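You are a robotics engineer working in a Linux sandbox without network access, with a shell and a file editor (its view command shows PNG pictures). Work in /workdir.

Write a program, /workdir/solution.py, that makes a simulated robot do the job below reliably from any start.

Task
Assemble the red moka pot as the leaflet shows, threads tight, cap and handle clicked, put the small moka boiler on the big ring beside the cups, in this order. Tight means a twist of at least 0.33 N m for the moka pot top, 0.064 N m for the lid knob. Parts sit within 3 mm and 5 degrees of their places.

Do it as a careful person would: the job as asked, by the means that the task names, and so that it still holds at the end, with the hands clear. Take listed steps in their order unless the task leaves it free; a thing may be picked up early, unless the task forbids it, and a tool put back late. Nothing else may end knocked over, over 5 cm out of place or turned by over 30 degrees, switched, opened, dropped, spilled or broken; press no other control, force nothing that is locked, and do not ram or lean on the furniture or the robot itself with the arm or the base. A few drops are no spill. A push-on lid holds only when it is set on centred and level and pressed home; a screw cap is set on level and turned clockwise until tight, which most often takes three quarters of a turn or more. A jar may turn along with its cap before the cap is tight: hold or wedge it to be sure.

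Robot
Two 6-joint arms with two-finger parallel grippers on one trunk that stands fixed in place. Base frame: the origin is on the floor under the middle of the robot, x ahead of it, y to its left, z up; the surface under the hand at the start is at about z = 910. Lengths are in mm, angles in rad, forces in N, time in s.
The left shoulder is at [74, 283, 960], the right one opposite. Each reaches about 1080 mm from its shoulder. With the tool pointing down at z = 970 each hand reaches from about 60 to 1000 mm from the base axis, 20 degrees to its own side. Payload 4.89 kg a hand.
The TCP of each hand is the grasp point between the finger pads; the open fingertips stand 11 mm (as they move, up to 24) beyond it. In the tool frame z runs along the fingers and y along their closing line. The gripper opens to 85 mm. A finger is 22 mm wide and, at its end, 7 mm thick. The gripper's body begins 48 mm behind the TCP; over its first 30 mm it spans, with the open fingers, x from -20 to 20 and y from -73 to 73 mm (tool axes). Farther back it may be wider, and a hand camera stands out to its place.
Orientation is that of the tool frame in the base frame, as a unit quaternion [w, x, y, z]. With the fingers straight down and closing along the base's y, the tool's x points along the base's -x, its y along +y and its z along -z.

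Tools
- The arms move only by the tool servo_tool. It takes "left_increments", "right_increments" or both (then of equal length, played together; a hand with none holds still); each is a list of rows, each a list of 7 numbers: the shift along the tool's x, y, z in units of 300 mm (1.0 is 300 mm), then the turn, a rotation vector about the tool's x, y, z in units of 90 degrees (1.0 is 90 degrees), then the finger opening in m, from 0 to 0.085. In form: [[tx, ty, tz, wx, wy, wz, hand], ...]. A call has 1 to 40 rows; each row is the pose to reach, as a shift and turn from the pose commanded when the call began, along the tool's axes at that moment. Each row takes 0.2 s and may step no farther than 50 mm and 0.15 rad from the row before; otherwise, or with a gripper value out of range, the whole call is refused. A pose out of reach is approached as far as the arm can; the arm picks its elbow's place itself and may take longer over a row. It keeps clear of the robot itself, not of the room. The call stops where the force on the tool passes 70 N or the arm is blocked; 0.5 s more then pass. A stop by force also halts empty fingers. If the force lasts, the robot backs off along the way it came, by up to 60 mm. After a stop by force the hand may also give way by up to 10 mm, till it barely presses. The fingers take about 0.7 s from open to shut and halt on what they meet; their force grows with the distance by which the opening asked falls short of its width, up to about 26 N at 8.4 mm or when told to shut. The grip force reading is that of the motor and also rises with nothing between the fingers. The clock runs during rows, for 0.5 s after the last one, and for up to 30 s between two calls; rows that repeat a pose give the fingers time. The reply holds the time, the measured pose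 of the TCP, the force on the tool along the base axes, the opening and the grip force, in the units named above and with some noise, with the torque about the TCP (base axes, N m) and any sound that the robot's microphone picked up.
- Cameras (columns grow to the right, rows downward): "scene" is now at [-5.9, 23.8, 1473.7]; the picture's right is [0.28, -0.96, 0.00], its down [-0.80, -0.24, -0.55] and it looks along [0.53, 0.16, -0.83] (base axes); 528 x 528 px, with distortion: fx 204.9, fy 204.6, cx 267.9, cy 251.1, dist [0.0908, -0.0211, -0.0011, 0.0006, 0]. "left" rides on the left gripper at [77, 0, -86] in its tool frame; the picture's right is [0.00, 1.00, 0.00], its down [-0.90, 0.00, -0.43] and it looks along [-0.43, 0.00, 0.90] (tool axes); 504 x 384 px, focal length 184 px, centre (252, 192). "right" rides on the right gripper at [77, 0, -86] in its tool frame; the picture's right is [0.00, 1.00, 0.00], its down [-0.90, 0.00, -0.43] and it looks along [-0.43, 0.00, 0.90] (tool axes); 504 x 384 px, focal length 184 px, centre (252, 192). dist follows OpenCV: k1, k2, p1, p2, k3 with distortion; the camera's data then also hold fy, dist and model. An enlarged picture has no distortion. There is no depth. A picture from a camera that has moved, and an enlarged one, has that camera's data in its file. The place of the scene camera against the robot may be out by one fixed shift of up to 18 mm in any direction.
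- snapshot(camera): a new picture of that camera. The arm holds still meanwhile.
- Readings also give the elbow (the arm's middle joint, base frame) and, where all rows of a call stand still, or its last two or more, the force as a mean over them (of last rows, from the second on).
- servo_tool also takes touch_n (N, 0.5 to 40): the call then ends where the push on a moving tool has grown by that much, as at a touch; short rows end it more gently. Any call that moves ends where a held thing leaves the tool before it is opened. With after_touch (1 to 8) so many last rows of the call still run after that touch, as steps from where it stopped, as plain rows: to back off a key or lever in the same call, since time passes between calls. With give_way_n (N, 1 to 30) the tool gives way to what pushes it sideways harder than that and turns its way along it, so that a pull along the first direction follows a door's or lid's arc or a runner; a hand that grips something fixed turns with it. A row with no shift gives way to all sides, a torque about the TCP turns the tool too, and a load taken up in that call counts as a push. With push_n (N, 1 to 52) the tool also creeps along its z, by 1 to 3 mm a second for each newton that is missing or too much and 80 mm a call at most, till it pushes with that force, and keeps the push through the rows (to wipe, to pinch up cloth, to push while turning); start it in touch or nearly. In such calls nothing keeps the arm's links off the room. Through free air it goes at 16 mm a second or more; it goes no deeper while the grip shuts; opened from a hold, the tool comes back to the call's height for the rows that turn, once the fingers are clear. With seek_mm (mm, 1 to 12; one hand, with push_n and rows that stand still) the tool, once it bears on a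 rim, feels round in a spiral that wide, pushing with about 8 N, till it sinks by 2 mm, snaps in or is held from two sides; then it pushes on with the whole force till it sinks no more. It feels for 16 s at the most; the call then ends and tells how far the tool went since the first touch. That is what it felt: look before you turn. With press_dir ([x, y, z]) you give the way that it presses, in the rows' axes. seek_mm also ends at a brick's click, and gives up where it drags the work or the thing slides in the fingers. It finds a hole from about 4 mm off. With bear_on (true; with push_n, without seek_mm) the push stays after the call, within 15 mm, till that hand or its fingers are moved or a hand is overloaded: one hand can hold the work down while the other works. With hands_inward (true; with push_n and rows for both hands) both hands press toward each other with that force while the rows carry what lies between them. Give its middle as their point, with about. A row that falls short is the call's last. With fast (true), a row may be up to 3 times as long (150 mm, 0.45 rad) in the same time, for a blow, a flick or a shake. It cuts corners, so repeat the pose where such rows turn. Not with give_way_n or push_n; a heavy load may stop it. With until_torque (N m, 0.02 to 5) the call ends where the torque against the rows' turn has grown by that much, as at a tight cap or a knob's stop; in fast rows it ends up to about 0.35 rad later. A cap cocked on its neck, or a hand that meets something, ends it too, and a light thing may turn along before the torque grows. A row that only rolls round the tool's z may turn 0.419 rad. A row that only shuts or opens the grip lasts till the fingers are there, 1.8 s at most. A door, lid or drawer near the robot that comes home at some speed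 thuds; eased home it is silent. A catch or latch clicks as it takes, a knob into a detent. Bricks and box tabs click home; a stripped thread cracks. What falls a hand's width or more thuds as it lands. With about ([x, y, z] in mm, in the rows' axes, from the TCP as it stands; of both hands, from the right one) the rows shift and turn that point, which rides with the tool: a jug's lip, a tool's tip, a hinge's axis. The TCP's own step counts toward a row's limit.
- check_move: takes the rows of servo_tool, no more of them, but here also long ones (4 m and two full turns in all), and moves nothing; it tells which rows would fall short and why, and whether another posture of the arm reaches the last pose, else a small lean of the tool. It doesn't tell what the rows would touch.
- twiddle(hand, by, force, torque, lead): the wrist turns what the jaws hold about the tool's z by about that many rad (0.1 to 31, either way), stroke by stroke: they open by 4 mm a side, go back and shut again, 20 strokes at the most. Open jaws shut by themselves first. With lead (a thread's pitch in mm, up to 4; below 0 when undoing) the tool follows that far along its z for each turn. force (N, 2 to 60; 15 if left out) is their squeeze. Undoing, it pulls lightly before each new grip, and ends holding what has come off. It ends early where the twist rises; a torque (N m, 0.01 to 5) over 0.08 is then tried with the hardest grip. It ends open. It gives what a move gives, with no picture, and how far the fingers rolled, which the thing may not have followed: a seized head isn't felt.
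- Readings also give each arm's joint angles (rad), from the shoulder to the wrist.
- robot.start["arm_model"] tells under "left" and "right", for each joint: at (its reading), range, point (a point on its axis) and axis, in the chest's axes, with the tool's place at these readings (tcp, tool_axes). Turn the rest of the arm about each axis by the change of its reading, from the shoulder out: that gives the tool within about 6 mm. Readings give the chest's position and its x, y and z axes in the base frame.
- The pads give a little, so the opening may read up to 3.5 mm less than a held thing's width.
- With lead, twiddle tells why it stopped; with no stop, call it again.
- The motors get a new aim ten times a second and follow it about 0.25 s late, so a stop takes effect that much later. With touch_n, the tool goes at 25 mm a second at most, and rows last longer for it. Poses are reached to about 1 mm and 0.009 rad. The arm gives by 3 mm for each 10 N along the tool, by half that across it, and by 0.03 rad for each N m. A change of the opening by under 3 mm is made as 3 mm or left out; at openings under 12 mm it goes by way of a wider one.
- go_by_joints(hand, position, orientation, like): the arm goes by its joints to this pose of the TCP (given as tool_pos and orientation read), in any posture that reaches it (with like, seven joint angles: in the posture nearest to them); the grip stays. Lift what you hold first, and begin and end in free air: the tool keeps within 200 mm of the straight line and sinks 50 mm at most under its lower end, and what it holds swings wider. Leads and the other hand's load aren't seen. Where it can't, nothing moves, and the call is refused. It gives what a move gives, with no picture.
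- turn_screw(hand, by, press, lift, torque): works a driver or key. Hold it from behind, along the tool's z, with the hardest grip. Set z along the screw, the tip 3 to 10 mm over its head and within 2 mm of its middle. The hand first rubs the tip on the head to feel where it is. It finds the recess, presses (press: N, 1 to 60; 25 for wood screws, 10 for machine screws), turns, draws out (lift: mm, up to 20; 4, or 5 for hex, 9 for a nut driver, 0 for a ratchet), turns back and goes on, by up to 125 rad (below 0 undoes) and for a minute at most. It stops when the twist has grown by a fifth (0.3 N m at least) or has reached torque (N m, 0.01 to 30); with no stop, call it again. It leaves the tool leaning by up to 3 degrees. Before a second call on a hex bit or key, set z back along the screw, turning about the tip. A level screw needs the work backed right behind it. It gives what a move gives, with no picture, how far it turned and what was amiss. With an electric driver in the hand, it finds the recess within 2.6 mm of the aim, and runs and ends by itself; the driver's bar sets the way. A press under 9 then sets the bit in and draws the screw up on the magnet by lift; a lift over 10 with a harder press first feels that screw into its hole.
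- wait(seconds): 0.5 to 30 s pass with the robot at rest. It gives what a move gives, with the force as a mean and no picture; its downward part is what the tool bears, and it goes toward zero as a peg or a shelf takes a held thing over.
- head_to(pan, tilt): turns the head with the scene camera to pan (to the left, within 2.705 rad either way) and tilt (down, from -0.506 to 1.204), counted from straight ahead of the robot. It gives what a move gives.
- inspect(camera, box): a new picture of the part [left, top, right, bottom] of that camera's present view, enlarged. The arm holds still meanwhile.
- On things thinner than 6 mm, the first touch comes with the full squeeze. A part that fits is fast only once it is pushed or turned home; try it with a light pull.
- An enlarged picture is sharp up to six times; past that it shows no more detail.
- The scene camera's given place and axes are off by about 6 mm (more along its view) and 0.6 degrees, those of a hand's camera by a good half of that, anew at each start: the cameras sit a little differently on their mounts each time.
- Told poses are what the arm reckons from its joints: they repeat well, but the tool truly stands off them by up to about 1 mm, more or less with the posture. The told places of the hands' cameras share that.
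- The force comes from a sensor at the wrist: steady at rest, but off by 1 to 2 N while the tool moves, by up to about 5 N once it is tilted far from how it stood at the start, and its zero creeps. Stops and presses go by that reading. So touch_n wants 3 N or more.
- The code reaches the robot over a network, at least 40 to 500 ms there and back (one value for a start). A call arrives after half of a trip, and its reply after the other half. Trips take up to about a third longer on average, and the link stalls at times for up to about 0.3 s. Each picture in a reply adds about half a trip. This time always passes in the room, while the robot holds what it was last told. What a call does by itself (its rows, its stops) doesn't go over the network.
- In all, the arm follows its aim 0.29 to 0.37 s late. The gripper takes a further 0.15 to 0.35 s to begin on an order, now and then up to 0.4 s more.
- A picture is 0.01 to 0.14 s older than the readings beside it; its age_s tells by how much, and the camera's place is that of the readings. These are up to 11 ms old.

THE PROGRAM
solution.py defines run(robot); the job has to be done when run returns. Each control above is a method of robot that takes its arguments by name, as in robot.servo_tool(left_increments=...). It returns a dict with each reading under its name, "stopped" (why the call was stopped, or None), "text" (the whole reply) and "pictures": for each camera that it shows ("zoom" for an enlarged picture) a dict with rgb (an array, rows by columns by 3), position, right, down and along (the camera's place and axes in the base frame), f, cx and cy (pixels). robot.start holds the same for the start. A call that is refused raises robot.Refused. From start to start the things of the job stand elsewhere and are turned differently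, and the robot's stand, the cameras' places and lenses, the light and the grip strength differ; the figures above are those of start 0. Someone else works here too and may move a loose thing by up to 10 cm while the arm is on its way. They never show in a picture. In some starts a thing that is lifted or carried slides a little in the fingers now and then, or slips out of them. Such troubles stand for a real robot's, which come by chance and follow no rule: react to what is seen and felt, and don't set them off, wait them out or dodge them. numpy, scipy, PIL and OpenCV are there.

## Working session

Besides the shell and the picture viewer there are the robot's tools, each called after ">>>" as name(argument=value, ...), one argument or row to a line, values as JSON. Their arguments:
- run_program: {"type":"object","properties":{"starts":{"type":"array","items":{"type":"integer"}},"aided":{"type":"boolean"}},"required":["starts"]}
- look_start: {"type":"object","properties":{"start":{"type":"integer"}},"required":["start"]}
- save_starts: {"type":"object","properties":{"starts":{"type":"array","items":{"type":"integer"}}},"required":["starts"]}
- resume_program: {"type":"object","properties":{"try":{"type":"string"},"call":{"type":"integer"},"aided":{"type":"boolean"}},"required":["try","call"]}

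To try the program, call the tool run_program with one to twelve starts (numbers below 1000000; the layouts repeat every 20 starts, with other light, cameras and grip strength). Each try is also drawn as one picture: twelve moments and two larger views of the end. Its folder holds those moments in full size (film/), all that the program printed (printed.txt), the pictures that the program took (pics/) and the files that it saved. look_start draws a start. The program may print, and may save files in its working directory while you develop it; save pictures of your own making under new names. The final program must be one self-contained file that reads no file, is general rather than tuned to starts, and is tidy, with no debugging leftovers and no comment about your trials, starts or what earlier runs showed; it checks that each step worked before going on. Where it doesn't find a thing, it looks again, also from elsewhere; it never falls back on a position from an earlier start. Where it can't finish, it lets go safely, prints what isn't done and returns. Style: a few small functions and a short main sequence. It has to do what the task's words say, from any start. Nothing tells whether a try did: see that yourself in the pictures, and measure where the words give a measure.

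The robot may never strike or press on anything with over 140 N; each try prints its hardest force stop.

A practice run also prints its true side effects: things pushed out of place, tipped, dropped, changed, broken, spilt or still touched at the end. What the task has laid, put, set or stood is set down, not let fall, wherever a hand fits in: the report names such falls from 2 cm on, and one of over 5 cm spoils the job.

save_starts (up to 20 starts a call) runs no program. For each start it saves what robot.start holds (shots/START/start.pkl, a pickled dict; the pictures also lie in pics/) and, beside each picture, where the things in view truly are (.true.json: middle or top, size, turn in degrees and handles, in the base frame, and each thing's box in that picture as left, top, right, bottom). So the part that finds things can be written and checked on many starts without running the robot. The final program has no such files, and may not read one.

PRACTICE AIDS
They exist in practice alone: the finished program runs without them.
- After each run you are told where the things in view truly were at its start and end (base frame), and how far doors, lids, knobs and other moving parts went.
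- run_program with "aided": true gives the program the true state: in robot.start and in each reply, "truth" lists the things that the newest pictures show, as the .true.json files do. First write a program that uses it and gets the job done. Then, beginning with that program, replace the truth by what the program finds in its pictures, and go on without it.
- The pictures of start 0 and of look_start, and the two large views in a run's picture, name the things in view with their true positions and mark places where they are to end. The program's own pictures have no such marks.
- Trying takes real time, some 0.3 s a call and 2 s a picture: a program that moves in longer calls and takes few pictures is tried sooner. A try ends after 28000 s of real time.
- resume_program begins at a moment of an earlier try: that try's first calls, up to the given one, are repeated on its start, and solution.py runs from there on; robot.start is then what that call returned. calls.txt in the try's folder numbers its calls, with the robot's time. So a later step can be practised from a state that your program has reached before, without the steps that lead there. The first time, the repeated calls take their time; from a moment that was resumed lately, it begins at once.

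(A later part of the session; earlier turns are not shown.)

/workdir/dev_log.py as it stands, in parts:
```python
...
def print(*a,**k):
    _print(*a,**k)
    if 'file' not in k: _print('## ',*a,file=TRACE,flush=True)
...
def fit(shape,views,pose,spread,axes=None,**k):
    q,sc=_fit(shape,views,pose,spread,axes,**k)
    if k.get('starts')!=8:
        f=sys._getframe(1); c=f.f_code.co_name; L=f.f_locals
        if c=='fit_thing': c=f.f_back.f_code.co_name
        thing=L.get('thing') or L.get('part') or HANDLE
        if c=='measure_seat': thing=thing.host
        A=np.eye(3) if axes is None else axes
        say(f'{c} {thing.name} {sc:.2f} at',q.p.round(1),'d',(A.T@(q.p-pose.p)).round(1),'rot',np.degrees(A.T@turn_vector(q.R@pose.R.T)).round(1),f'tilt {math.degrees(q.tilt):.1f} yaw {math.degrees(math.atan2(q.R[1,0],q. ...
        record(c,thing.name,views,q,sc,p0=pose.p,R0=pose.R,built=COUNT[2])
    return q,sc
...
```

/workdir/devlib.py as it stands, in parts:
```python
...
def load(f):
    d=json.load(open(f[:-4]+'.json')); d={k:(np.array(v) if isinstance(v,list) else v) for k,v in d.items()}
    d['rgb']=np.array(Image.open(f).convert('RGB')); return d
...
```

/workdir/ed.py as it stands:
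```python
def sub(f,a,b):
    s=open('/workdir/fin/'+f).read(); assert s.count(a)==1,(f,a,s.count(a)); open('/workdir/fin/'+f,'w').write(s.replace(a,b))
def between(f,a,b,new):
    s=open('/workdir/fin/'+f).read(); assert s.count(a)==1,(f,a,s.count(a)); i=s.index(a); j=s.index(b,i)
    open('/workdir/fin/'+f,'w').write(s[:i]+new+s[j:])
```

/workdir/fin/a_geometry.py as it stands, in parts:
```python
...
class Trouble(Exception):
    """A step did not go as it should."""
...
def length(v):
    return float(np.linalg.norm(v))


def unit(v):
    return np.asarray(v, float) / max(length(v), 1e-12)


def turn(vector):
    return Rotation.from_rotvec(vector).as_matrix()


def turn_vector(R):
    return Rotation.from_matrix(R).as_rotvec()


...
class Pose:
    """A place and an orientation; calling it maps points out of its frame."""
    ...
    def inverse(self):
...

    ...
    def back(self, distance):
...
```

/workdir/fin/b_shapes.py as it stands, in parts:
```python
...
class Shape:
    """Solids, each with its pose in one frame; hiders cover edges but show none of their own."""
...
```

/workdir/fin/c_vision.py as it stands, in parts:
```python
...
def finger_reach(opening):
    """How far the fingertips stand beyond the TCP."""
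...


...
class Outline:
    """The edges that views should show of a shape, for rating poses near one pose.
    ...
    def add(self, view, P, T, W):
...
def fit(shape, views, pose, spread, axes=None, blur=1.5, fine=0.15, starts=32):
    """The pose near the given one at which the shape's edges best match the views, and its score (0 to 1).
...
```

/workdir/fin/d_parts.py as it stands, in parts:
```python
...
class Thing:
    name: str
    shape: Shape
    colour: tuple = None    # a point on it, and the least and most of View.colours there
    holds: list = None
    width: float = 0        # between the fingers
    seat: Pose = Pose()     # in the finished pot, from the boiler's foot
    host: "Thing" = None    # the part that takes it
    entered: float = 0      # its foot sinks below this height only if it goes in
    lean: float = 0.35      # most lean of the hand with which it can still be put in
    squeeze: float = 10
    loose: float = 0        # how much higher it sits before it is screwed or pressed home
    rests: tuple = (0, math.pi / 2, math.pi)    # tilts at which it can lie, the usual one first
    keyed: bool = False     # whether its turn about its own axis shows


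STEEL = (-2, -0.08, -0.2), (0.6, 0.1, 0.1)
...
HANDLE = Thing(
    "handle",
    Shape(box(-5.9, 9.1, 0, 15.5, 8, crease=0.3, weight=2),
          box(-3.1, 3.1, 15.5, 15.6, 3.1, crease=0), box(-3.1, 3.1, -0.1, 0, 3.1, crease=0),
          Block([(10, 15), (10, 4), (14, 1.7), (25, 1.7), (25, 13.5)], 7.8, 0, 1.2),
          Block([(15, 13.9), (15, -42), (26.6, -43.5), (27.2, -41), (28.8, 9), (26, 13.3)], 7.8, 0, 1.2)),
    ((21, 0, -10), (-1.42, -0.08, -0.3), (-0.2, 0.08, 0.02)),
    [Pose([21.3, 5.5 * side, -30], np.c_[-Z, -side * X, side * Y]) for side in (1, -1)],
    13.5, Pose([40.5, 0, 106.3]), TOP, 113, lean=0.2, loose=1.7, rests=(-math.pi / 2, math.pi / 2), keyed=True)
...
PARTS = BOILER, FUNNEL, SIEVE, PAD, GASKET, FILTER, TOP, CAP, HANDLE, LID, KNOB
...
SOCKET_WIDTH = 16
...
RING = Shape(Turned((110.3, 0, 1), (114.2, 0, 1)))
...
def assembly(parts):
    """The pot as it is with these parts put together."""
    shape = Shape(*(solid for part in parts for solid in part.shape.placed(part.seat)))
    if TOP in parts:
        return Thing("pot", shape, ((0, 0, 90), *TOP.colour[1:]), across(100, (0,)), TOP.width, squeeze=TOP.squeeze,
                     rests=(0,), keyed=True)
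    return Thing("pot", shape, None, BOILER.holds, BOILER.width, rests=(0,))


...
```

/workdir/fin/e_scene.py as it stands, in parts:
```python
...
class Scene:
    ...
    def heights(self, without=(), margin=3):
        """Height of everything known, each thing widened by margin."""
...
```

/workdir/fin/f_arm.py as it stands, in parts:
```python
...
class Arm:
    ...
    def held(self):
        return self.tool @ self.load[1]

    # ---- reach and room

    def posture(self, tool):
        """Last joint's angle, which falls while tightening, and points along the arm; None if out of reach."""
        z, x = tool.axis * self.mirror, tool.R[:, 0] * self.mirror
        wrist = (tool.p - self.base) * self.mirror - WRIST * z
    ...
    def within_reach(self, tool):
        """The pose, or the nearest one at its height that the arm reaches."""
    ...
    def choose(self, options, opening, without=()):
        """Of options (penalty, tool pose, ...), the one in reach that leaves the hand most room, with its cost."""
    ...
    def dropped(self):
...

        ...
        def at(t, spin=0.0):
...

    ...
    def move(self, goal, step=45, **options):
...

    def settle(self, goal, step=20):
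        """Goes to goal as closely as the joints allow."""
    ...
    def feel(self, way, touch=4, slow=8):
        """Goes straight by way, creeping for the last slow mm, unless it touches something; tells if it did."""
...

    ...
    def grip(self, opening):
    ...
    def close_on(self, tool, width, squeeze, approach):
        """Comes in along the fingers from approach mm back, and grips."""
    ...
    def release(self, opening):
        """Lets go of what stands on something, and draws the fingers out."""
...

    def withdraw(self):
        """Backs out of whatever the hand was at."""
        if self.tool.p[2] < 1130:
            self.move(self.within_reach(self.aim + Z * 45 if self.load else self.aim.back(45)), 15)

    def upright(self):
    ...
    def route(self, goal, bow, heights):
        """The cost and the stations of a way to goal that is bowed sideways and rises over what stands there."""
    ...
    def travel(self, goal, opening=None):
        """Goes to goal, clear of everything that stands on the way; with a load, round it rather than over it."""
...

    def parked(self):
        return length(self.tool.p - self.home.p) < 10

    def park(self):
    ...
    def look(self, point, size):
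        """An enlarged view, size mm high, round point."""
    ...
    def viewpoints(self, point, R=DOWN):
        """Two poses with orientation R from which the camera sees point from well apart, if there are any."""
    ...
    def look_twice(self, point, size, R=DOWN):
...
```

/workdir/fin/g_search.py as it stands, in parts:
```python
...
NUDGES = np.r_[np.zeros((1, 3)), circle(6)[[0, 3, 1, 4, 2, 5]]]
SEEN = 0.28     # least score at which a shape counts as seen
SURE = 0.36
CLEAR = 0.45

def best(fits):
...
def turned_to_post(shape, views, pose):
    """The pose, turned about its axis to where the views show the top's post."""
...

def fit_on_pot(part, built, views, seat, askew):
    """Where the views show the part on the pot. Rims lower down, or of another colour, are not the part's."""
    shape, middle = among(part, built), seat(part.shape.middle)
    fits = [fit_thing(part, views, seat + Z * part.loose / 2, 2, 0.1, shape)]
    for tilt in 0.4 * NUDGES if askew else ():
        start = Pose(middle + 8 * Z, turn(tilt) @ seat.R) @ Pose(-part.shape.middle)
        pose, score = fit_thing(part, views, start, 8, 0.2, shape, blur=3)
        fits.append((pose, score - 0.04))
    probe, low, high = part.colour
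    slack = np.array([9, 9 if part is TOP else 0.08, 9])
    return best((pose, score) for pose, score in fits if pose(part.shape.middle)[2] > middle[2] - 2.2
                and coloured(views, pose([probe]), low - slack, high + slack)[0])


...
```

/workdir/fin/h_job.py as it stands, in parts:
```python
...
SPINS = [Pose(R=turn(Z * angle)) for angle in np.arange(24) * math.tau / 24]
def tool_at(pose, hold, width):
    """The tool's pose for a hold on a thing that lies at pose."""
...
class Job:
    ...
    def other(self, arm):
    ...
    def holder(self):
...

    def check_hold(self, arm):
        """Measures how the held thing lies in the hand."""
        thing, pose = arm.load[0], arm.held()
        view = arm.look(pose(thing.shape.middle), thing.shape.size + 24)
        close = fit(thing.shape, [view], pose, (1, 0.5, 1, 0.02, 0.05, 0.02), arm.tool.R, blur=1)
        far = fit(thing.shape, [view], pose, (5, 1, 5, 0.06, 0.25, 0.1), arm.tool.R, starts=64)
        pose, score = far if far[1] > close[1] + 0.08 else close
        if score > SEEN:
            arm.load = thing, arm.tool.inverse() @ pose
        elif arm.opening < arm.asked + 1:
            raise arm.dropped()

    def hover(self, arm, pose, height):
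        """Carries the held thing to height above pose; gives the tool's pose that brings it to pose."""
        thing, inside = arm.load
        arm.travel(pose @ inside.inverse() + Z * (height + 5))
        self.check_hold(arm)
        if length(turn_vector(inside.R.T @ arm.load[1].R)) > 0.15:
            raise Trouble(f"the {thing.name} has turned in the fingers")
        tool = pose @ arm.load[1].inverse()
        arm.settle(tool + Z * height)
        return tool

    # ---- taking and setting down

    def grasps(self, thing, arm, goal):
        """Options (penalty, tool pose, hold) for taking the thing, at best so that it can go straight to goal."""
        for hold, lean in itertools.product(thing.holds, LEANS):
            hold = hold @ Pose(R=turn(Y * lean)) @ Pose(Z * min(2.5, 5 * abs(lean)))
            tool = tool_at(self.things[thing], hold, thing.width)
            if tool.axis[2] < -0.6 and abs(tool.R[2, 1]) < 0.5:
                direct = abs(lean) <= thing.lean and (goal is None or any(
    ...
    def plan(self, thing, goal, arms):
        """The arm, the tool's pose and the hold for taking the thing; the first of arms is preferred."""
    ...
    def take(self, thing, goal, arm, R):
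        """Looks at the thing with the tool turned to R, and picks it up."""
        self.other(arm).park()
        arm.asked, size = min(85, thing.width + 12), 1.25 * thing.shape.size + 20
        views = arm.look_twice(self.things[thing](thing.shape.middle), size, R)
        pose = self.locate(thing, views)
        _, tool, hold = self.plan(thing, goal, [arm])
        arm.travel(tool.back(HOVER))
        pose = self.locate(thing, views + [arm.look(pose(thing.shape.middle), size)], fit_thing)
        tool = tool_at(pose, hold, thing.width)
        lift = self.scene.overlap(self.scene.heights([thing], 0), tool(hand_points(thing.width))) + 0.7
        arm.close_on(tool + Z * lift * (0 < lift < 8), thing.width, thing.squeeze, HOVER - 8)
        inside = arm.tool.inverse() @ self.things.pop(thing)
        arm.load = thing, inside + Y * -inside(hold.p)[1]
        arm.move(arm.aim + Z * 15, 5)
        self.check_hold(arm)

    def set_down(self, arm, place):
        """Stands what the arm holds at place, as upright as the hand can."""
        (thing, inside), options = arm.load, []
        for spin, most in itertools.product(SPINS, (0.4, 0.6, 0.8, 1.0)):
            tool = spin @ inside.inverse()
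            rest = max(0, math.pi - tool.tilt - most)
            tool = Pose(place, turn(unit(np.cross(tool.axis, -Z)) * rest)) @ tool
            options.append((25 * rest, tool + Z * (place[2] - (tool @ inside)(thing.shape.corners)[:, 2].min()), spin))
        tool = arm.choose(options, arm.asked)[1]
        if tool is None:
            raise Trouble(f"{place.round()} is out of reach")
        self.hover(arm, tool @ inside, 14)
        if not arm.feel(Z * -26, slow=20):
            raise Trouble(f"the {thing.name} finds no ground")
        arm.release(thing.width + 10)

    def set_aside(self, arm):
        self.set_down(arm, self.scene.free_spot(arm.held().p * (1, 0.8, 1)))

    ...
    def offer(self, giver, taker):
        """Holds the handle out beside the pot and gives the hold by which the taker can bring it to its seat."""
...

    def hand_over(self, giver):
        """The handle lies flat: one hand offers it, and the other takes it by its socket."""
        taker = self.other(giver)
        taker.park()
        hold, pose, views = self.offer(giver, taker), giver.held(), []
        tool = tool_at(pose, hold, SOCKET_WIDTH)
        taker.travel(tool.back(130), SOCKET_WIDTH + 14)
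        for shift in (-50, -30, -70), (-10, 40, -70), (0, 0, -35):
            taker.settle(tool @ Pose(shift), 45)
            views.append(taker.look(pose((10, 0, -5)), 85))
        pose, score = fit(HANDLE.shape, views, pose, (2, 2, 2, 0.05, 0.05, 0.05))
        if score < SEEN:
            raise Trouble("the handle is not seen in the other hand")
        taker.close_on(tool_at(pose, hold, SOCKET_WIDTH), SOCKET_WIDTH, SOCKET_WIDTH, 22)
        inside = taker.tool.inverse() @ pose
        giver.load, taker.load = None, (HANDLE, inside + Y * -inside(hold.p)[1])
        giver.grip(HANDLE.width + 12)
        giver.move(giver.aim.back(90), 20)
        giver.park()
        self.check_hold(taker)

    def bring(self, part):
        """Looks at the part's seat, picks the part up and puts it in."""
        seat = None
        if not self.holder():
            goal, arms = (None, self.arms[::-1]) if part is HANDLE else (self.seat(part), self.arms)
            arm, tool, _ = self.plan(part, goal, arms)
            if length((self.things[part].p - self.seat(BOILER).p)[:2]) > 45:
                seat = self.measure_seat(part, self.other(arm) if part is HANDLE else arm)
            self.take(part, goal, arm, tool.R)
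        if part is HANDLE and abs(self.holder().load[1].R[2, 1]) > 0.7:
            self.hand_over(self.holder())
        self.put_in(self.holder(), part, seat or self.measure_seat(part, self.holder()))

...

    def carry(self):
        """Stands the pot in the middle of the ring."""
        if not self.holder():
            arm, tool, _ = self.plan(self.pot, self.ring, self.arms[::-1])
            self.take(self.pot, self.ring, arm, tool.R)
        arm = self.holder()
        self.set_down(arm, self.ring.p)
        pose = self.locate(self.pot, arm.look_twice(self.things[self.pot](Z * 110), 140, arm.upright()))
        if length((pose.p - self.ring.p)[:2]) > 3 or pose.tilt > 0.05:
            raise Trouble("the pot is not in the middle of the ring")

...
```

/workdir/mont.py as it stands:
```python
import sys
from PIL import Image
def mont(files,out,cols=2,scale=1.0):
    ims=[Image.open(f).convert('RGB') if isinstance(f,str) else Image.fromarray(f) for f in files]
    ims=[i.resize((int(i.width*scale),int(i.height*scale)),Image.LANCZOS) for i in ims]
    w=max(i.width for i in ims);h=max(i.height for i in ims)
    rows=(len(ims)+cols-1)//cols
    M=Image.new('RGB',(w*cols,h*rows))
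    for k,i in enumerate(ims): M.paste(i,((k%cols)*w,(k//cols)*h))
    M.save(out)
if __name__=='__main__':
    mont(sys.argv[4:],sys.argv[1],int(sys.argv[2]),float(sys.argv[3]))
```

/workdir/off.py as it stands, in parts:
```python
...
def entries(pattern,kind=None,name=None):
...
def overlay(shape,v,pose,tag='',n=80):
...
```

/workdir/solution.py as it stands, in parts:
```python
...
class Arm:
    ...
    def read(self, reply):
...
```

```bash
cd /workdir; export OMP_NUM_THREADS=1 OPENBLAS_NUM_THREADS=1; cp -r fin fin_040; python3 - <<'E'
from ed import *
between('g_search.py','def turned_to_post','def sightings','''def turned_to_post(shape, views, pose):
    """The pose, turned about its axis to where the views show the top's post, if that is clearly elsewhere."""
    post = Shape(*(solid for solid in shape.solids if isinstance(solid[0], Block)), hiders=shape.hiders)

    def match(degrees, blur):
        outline = Outline(post, views, pose @ Pose(R=turn(Z * math.radians(degrees))), count=16)
        return outline.score(np.zeros((1, 3)), blur)[0] * outline.total

    rough = max(range(0, 360, 6), key=lambda degrees: match(degrees, 1.2) * (1 if degrees else 1.6))
    fine = max(range(rough - 10, rough + 11), key=lambda degrees: match(degrees, 0.4))
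    return pose @ Pose(R=turn(Z * math.radians(fine)))


def fit_thing(thing, views, pose, spread=3, tilt=0.15, shape=None, **options):
    """fit, for a thing that may be turned any way about its axis."""
    shape, spreads = shape or thing.shape, (spread, spread, 3, tilt, tilt)
    pose, score = fit(shape, views, pose, (*spreads, 0.1 * (thing is HANDLE)), **options)
    if thing.keyed and thing is not HANDLE:
        return fit(shape, views, turned_to_post(shape, views, pose), (*spreads, 0.02), **options)
    return pose, score


''')
E
cat > t_hob.py <<'E'
from off import *
seen=set(); ims=[]
for e in entries('0[34][07-9]*',None,'pot'):
    if e.get('built',0)<11 or e['kind'] not in ('fit_anyhow','locate') or (e['run'],e['call']) in seen or e['p'][1]>-130: continue
    seen.add((e['run'],e['call']))
    pot=assembly(PARTS)
    q,s=fit_thing(pot,e['V'],Pose(e['p0'],e['R0']))
    each=[round(float(Outline(pot.shape,[v],q).score(np.zeros((1,3)),0.5)[0]),2) for v in e['V']]
    print(e['run'],e['call'],q.p.round(1),f'yaw {math.degrees(math.atan2(q.R[1,0],q.R[0,0])):.0f} score {s:.2f}',each,e['truth']['centre'])
    if 'start11' in e['run'] or 'start10' in e['run']: ims+=[overlay(pot.shape,v,q,e['run']) for v in e['V']]
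mont(ims[:6],'pics/m.png',3,1)
E
python3 t_hob.py
```

```text
037_start7 669 [ 797.1 -294.1  911.2] yaw -180 score 0.43 [0.54, 0.61] [797.0, -297.0, 941.0]
038_start4 660 [ 745.6 -294.9  911.6] yaw -135 score 0.36 [0.48, 0.52] [745.0, -294.0, 941.0]
038_start8 598 [ 794.8 -294.2  911. ] yaw -104 score 0.43 [0.55, 0.58] [793.0, -295.0, 941.0]
040_start10 587 [ 844.  -246.3  911.7] yaw 179 score 0.44 [0.65, 0.55] [847.0, -247.0, 941.0]
040_start11 663 [ 793.7 -247.2  911.8] yaw 135 score 0.40 [0.54, 0.54] [796.0, -244.0, 941.0]
040_start11 734 [ 793.7 -247.5  911.9] yaw 134 score 0.34 [0.4, 0.39] [796.0, -244.0, 941.0]
040_start12 601 [ 796.1 -246.3  911.1] yaw -180 score 0.47 [0.56, 0.66] [799.0, -246.0, 941.0]
040_start15 652 [ 744.8 -345.   910.9] yaw -180 score 0.51 [0.65, 0.63] [748.0, -344.0, 941.0]
040_start16 691 [ 695.5 -294.6  911.2] yaw 150 score 0.50 [0.65, 0.66] [693.0, -296.0, 941.0]
```

View /workdir/pics/m.png

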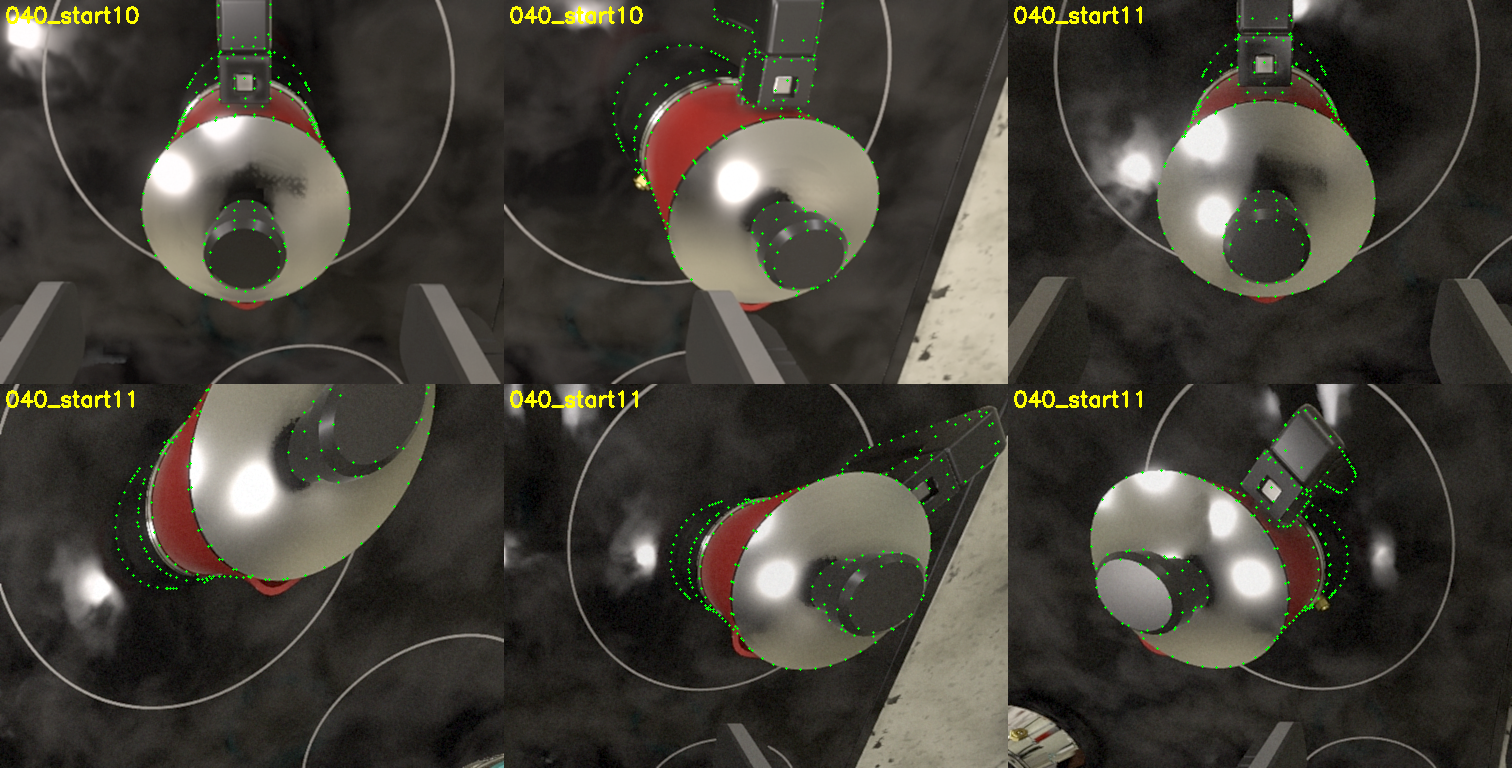

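```bash
cd /workdir; export OMP_NUM_THREADS=1 OPENBLAS_NUM_THREADS=1; python3 - <<'E'
from ed import *
sub('d_parts.py','''    keyed: bool = False     # whether its turn about its own axis shows
''','''    keyed: bool = False     # whether its turn about its own axis shows
    lift: float = 15        # height at which it is looked at in the hand
''')
sub('d_parts.py','[Pose([21.3, 5.5 * side, -30]','[Pose([21.3, 5.5 * side, -18]')
sub('d_parts.py','rests=(0,), keyed=True)','rests=(0,), keyed=True, lift=7)')
sub('g_search.py','''def fit_on_pot(''','''def fit_in_hand(thing, view, pose, tool):
    """Where a view shows a held thing that may have slid in the fingers."""
    close = fit(thing.shape, [view], pose, (1, 0.5, 1, 0.02, 0.05, 0.02), tool.R, blur=1)
    far = fit(thing.shape, [view], pose, (5, 1, 5, 0.06, 0.25, 0.1), tool.R, starts=64)
    return far if far[1] > close[1] + 0.08 else close


def fit_offered(views, pose, tool):
    """Where the views show the handle, which may have swivelled between the fingers of the tool that holds it."""
    pivot = tool.back(6 - finger_reach(HANDLE.width))
    starts = [pivot @ Pose(R=turn(Y * angle)) @ pivot.inverse() @ pose for angle in np.arange(-4, 5) * 0.35]
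    return best(fit(HANDLE.shape, views, start, (4, 1.5, 4, 0.03, 0.15, 0.03), tool.R) for start in starts)


def fit_on_pot(''')
between('h_job.py','    def check_hold','    # ---- taking and setting down','''    def check_hold(self, arm):
        """Measures how the held thing lies in the hand; the handle shows too little while held by its bar."""
        thing, pose, score = arm.load[0], arm.held(), 0
        if not arm.holds_bar():
            pose, score = fit_in_hand(thing, arm.look(pose(thing.shape.middle), thing.shape.size + 24), pose, arm.tool)
        if score > SEEN:
            arm.load = thing, arm.tool.inverse() @ pose
        elif arm.opening < arm.asked + 1:
            raise arm.dropped()

    def hover(self, arm, pose, height):
        """Carries the held thing to height above pose; gives the tool's pose that brings it to pose."""
        thing, inside = arm.load
        if thing is self.pot:
            arm.ferry(pose @ inside.inverse() + Z * (height + 2), thing.lift + 4 * self.attempt)
        else:
            arm.travel(pose @ inside.inverse() + Z * (height + 5))
        self.check_hold(arm)
        if length(turn_vector(inside.R.T @ arm.load[1].R)) > 0.15:
            raise Trouble(f"the {thing.name} has turned in the fingers")
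        tool = pose @ arm.load[1].inverse()
        arm.settle(tool + Z * height)
        return tool

''')
sub('h_job.py','arm.move(arm.aim + Z * 15, 5)','arm.move(arm.aim + Z * thing.lift, 5)')
between('h_job.py','    def set_down','    def set_aside','''    def set_down(self, arm, place):
        """Puts what the arm holds down at place, as nearly the usual way up as the hand can."""
        (thing, inside), options = arm.load, []
        for spin, tilt, most in itertools.product(SPINS, {thing.rests[0], -thing.rests[0]}, (0.4, 0.6, 0.8, 1.0)):
            tool = spin @ Pose(R=turn(X * tilt)) @ inside.inverse()
            rest = max(0, math.pi - tool.tilt - most)
            tool = Pose(place, turn(unit(np.cross(tool.axis, -Z)) * rest)) @ tool
            options.append((25 * rest, tool + Z * (place[2] - (tool @ inside)(thing.shape.corners)[:, 2].min()), spin))
        tool = arm.choose(options, arm.asked)[1]
        if tool is None:
            raise Trouble(f"{place.round()} is out of reach")
        self.hover(arm, tool @ inside, thing.lift)
        arm.put_down()

''')
between('h_job.py','    def hand_over','    def bring','''    def hand_over(self, giver):
        """The handle lies flat: one hand offers it, and the other takes it by its socket."""
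        taker = self.other(giver)
        taker.park()
        hold, offered, views = self.offer(giver, taker), giver.held(), []
        tool = tool_at(offered, hold, SOCKET_WIDTH)
        taker.travel(tool.back(130), SOCKET_WIDTH + 14)
        for shift, size in ((-50, -30, -70), 110), ((-10, 40, -70), 110), ((0, 0, -35), 85):
            taker.settle(tool @ Pose(shift), 45)
            views.append(taker.look(offered((10, 0, -5)), size))
        pose, score = fit_offered(views, offered, giver.tool)
        if score > SEEN:
            giver.load = HANDLE, giver.tool.inverse() @ pose
        if score <= SEEN or length(turn_vector(offered.R.T @ pose.R)) > 0.3:
            taker.move(tool.back(130))
            taker.park()
            self.set_aside(giver)
            raise Trouble("the handle has turned in the fingers")
        taker.close_on(tool_at(pose, hold, SOCKET_WIDTH), SOCKET_WIDTH, SOCKET_WIDTH, 22)
        inside = taker.tool.inverse() @ pose
        giver.load, taker.load = None, (HANDLE, inside + Y * -inside(hold.p)[1])
        giver.grip(HANDLE.width + 12)
        giver.move(giver.aim.back(90), 20)
        giver.park()
        self.check_hold(taker)

''')
sub('h_job.py','if part is HANDLE and abs(self.holder().load[1].R[2, 1]) > 0.7:','if self.holder().holds_bar():')
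sub('h_job.py','''            arm, tool, _ = self.plan(self.pot, self.ring, self.arms[::-1])
''','''            arm, tool, _ = self.plan(self.pot, self.ring, self.arms[::-1])
            self.measure_ring(arm)
''')
sub('h_job.py','''    def carry(self):''','''    def measure_ring(self, arm):
        self.other(arm).park()
        if arm.viewpoints(self.ring.p):
            ring, score = fit(RING, arm.look_twice(self.ring.p, 260), self.ring, (2, 2, 0.5, 0, 0, 0))
            self.ring = ring if score > SURE else self.ring

    def carry(self):''')
sub('f_arm.py','''        return self.tool @ self.load[1]

''','''        return self.tool @ self.load[1]

    def holds_bar(self):
        """Whether the hand has the handle by its bar, not by its socket."""
        return self.load[0] is HANDLE and abs(self.load[1].R[1, 0]) > 0.7

''')
sub('f_arm.py','''    def withdraw(self):
        """Backs out of whatever the hand was at."""
        if self.tool.p[2] < 1130:
            self.move(self.within_reach(self.aim + Z * 45 if self.load else self.aim.back(45)), 15)
''','''    def put_down(self):
        """Lowers the held thing onto what is just below it, and lets go."""
        thing = self.load[0]
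        if not self.feel(Z * -45, slow=45):
            raise Trouble(f"the {thing.name} finds no ground")
        self.release(thing.width + 10)

    def withdraw(self):
        """Backs out of whatever the hand was at."""
        if self.tool.p[2] < 1130:
            self.move(self.within_reach(self.aim + Z * 2 * self.load[0].lift if self.load else self.aim.back(45)), 15)
''')
sub('f_arm.py','''    def parked(self):''','''    def ferry(self, goal, height):
        """Carries a tall load slowly and so low that it would land upright; puts it down if it bumps or sags."""
        loaded = self.force[2]
        for station in self.route(goal, 0, self.scene.heights(margin=18) + height)[1]:
            if self.move(station, 5, touch_n=5) or self.force[2] > loaded + 3:
                self.put_down()
                raise Trouble("the load has touched something on the way")

    def parked(self):''')
E
sed -i "s/if c=='fit_thing': c=f.f_back.f_code.co_name/if c in ('fit_thing','fit_in_hand'): c=f.f_back.f_code.co_name/; s/thing=L.get('thing') or L.get('part') or HANDLE/thing=L.get('thing') or L.get('part') or (Thing('ring',RING) if c=='measure_ring' else HANDLE)/" dev_log.py
cat > t_off.py <<'E'
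from off import *
import time
ims=[]
for run in sorted(glob.glob('runs/040*')):
    E=[e for e in entries(run[5:],None,'handle') if e['kind'] in('check_hold','hand_over')]
    n=0
    for k,e in enumerate(E):
        if e['kind']=='check_hold' and e['p'][2]<960 and (k==0 or E[k-1]['call']<e['call']-12): inside=e['V'][0].hand[0].inverse()@Pose(e['p0'],e['R0'])
        if e['kind']=='hand_over' and n<2:
            n+=1
            tool=E[k-1]['V'][0].hand[0]; nominal=tool@inside; t=time.time()
            q,s=fit_offered(e['V'],nominal,tool)
            print(e['run'],f"old {e['score']:.2f} new {s:.2f} tilt {math.degrees(q.tilt):.0f} true {e['truth']['tilt']}",'d',(tool.R.T@(q.p-nominal.p)).round(1),'rot',np.degrees(tool.R.T@turn_vector(q.R@nominal.R.T)).round(),round(time.time()-t,1))
            ims.append(overlay(HANDLE.shape,e['V'][0],q,f"{e['run'][4:]} {s:.2f}"))
mont(ims[:12],'pics/m.png',4,0.8)
E
python3 t_off.py
```

```text
040_start10 old 0.47 new 0.47 tilt 47 true 47 d [ 0.7  0.  -0.1] rot [-0.  2. -1.] 2.0
040_start11 old 0.06 new 0.50 tilt 92 true 90 d [ 7.7  0.5 24.7] rot [ 0. 47. -1.] 2.0
040_start11 old 0.12 new 0.40 tilt 91 true 90 d [ 7.7  0.1 24.1] rot [-0. 46. -1.] 2.2
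040_start12 old 0.35 new 0.40 tilt 44 true 45 d [-0.5  0.2  0.3] rot [ 1. -1.  1.] 2.1
040_start13 old 0.48 new 0.48 tilt 45 true 45 d [-0.8 -0.9 -0.2] rot [-0. -0. -1.] 1.7
040_start15 old 0.08 new 0.46 tilt 123 true 123 d [21.8 -1.1 37.7] rot [ 0. 78.  1.] 2.0
040_start15 old 0.38 new 0.39 tilt 45 true 45 d [-1.2 -0.7 -0.8] rot [ 0.  0. -1.] 1.9
040_start16 old 0.40 new 0.40 tilt 45 true 45 d [-0.4  0.3  0.4] rot [-0. -0.  0.] 2.1
040_start9 old 0.10 new 0.35 tilt 45 true 45 d [ 1.3 -0.5 -0.9] rot [-0. -0.  0.] 2.1
040_start9 old 0.08 new 0.40 tilt 45 true 45 d [-0.3  0.2 -0.6] rot [-0.  0. -0.] 2.0
```

View /workdir/pics/m.png

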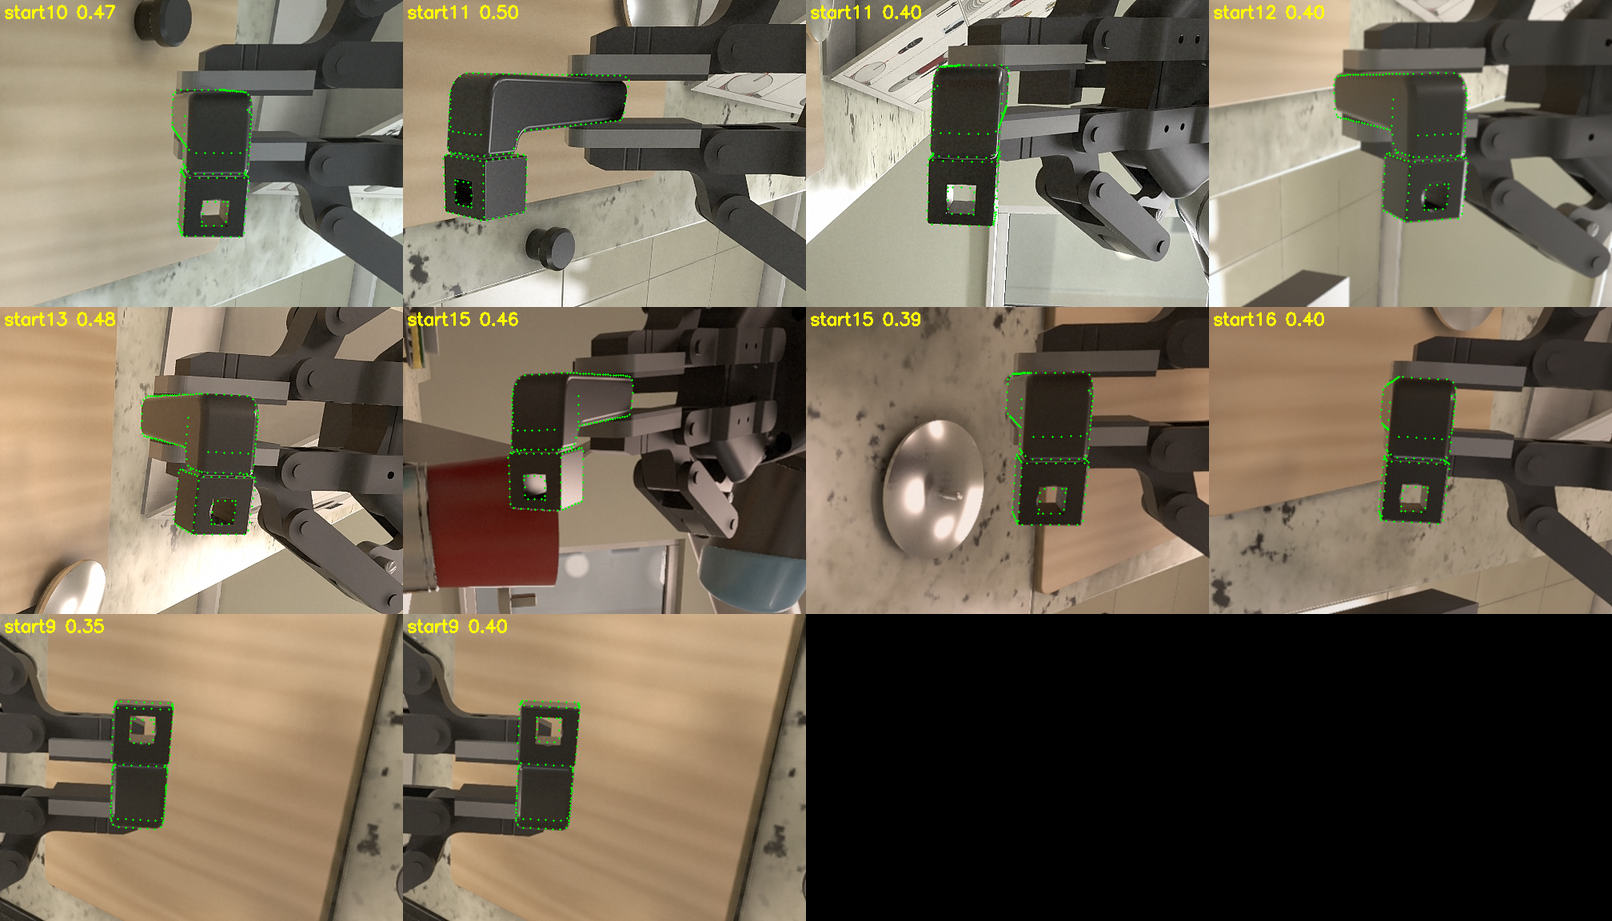

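```bash
cd /workdir; python3 - <<'E'
from ed import *
sub('g_search.py','''SEEN = 0.28     # least score at which a shape counts as seen
SURE = 0.36
CLEAR = 0.45''','''FAINT, SEEN, SURE, CLEAR = 0.2, 0.28, 0.36, 0.45    # scores of a fit''')
sub('h_job.py','''        if score > SEEN:
            giver.load = HANDLE, giver.tool.inverse() @ pose
        if score <= SEEN or''','''        if score > FAINT:
            giver.load = HANDLE, giver.tool.inverse() @ pose
        if score <= FAINT or''')
E
./mk2.sh dev_log.py; python3 -m pyflakes solution.py 2>/dev/null | head; python3 -c "import ast;ast.parse(open('solution.py').read())"; awk 'length>120' fin/*.py
```

```text
(no output)
```

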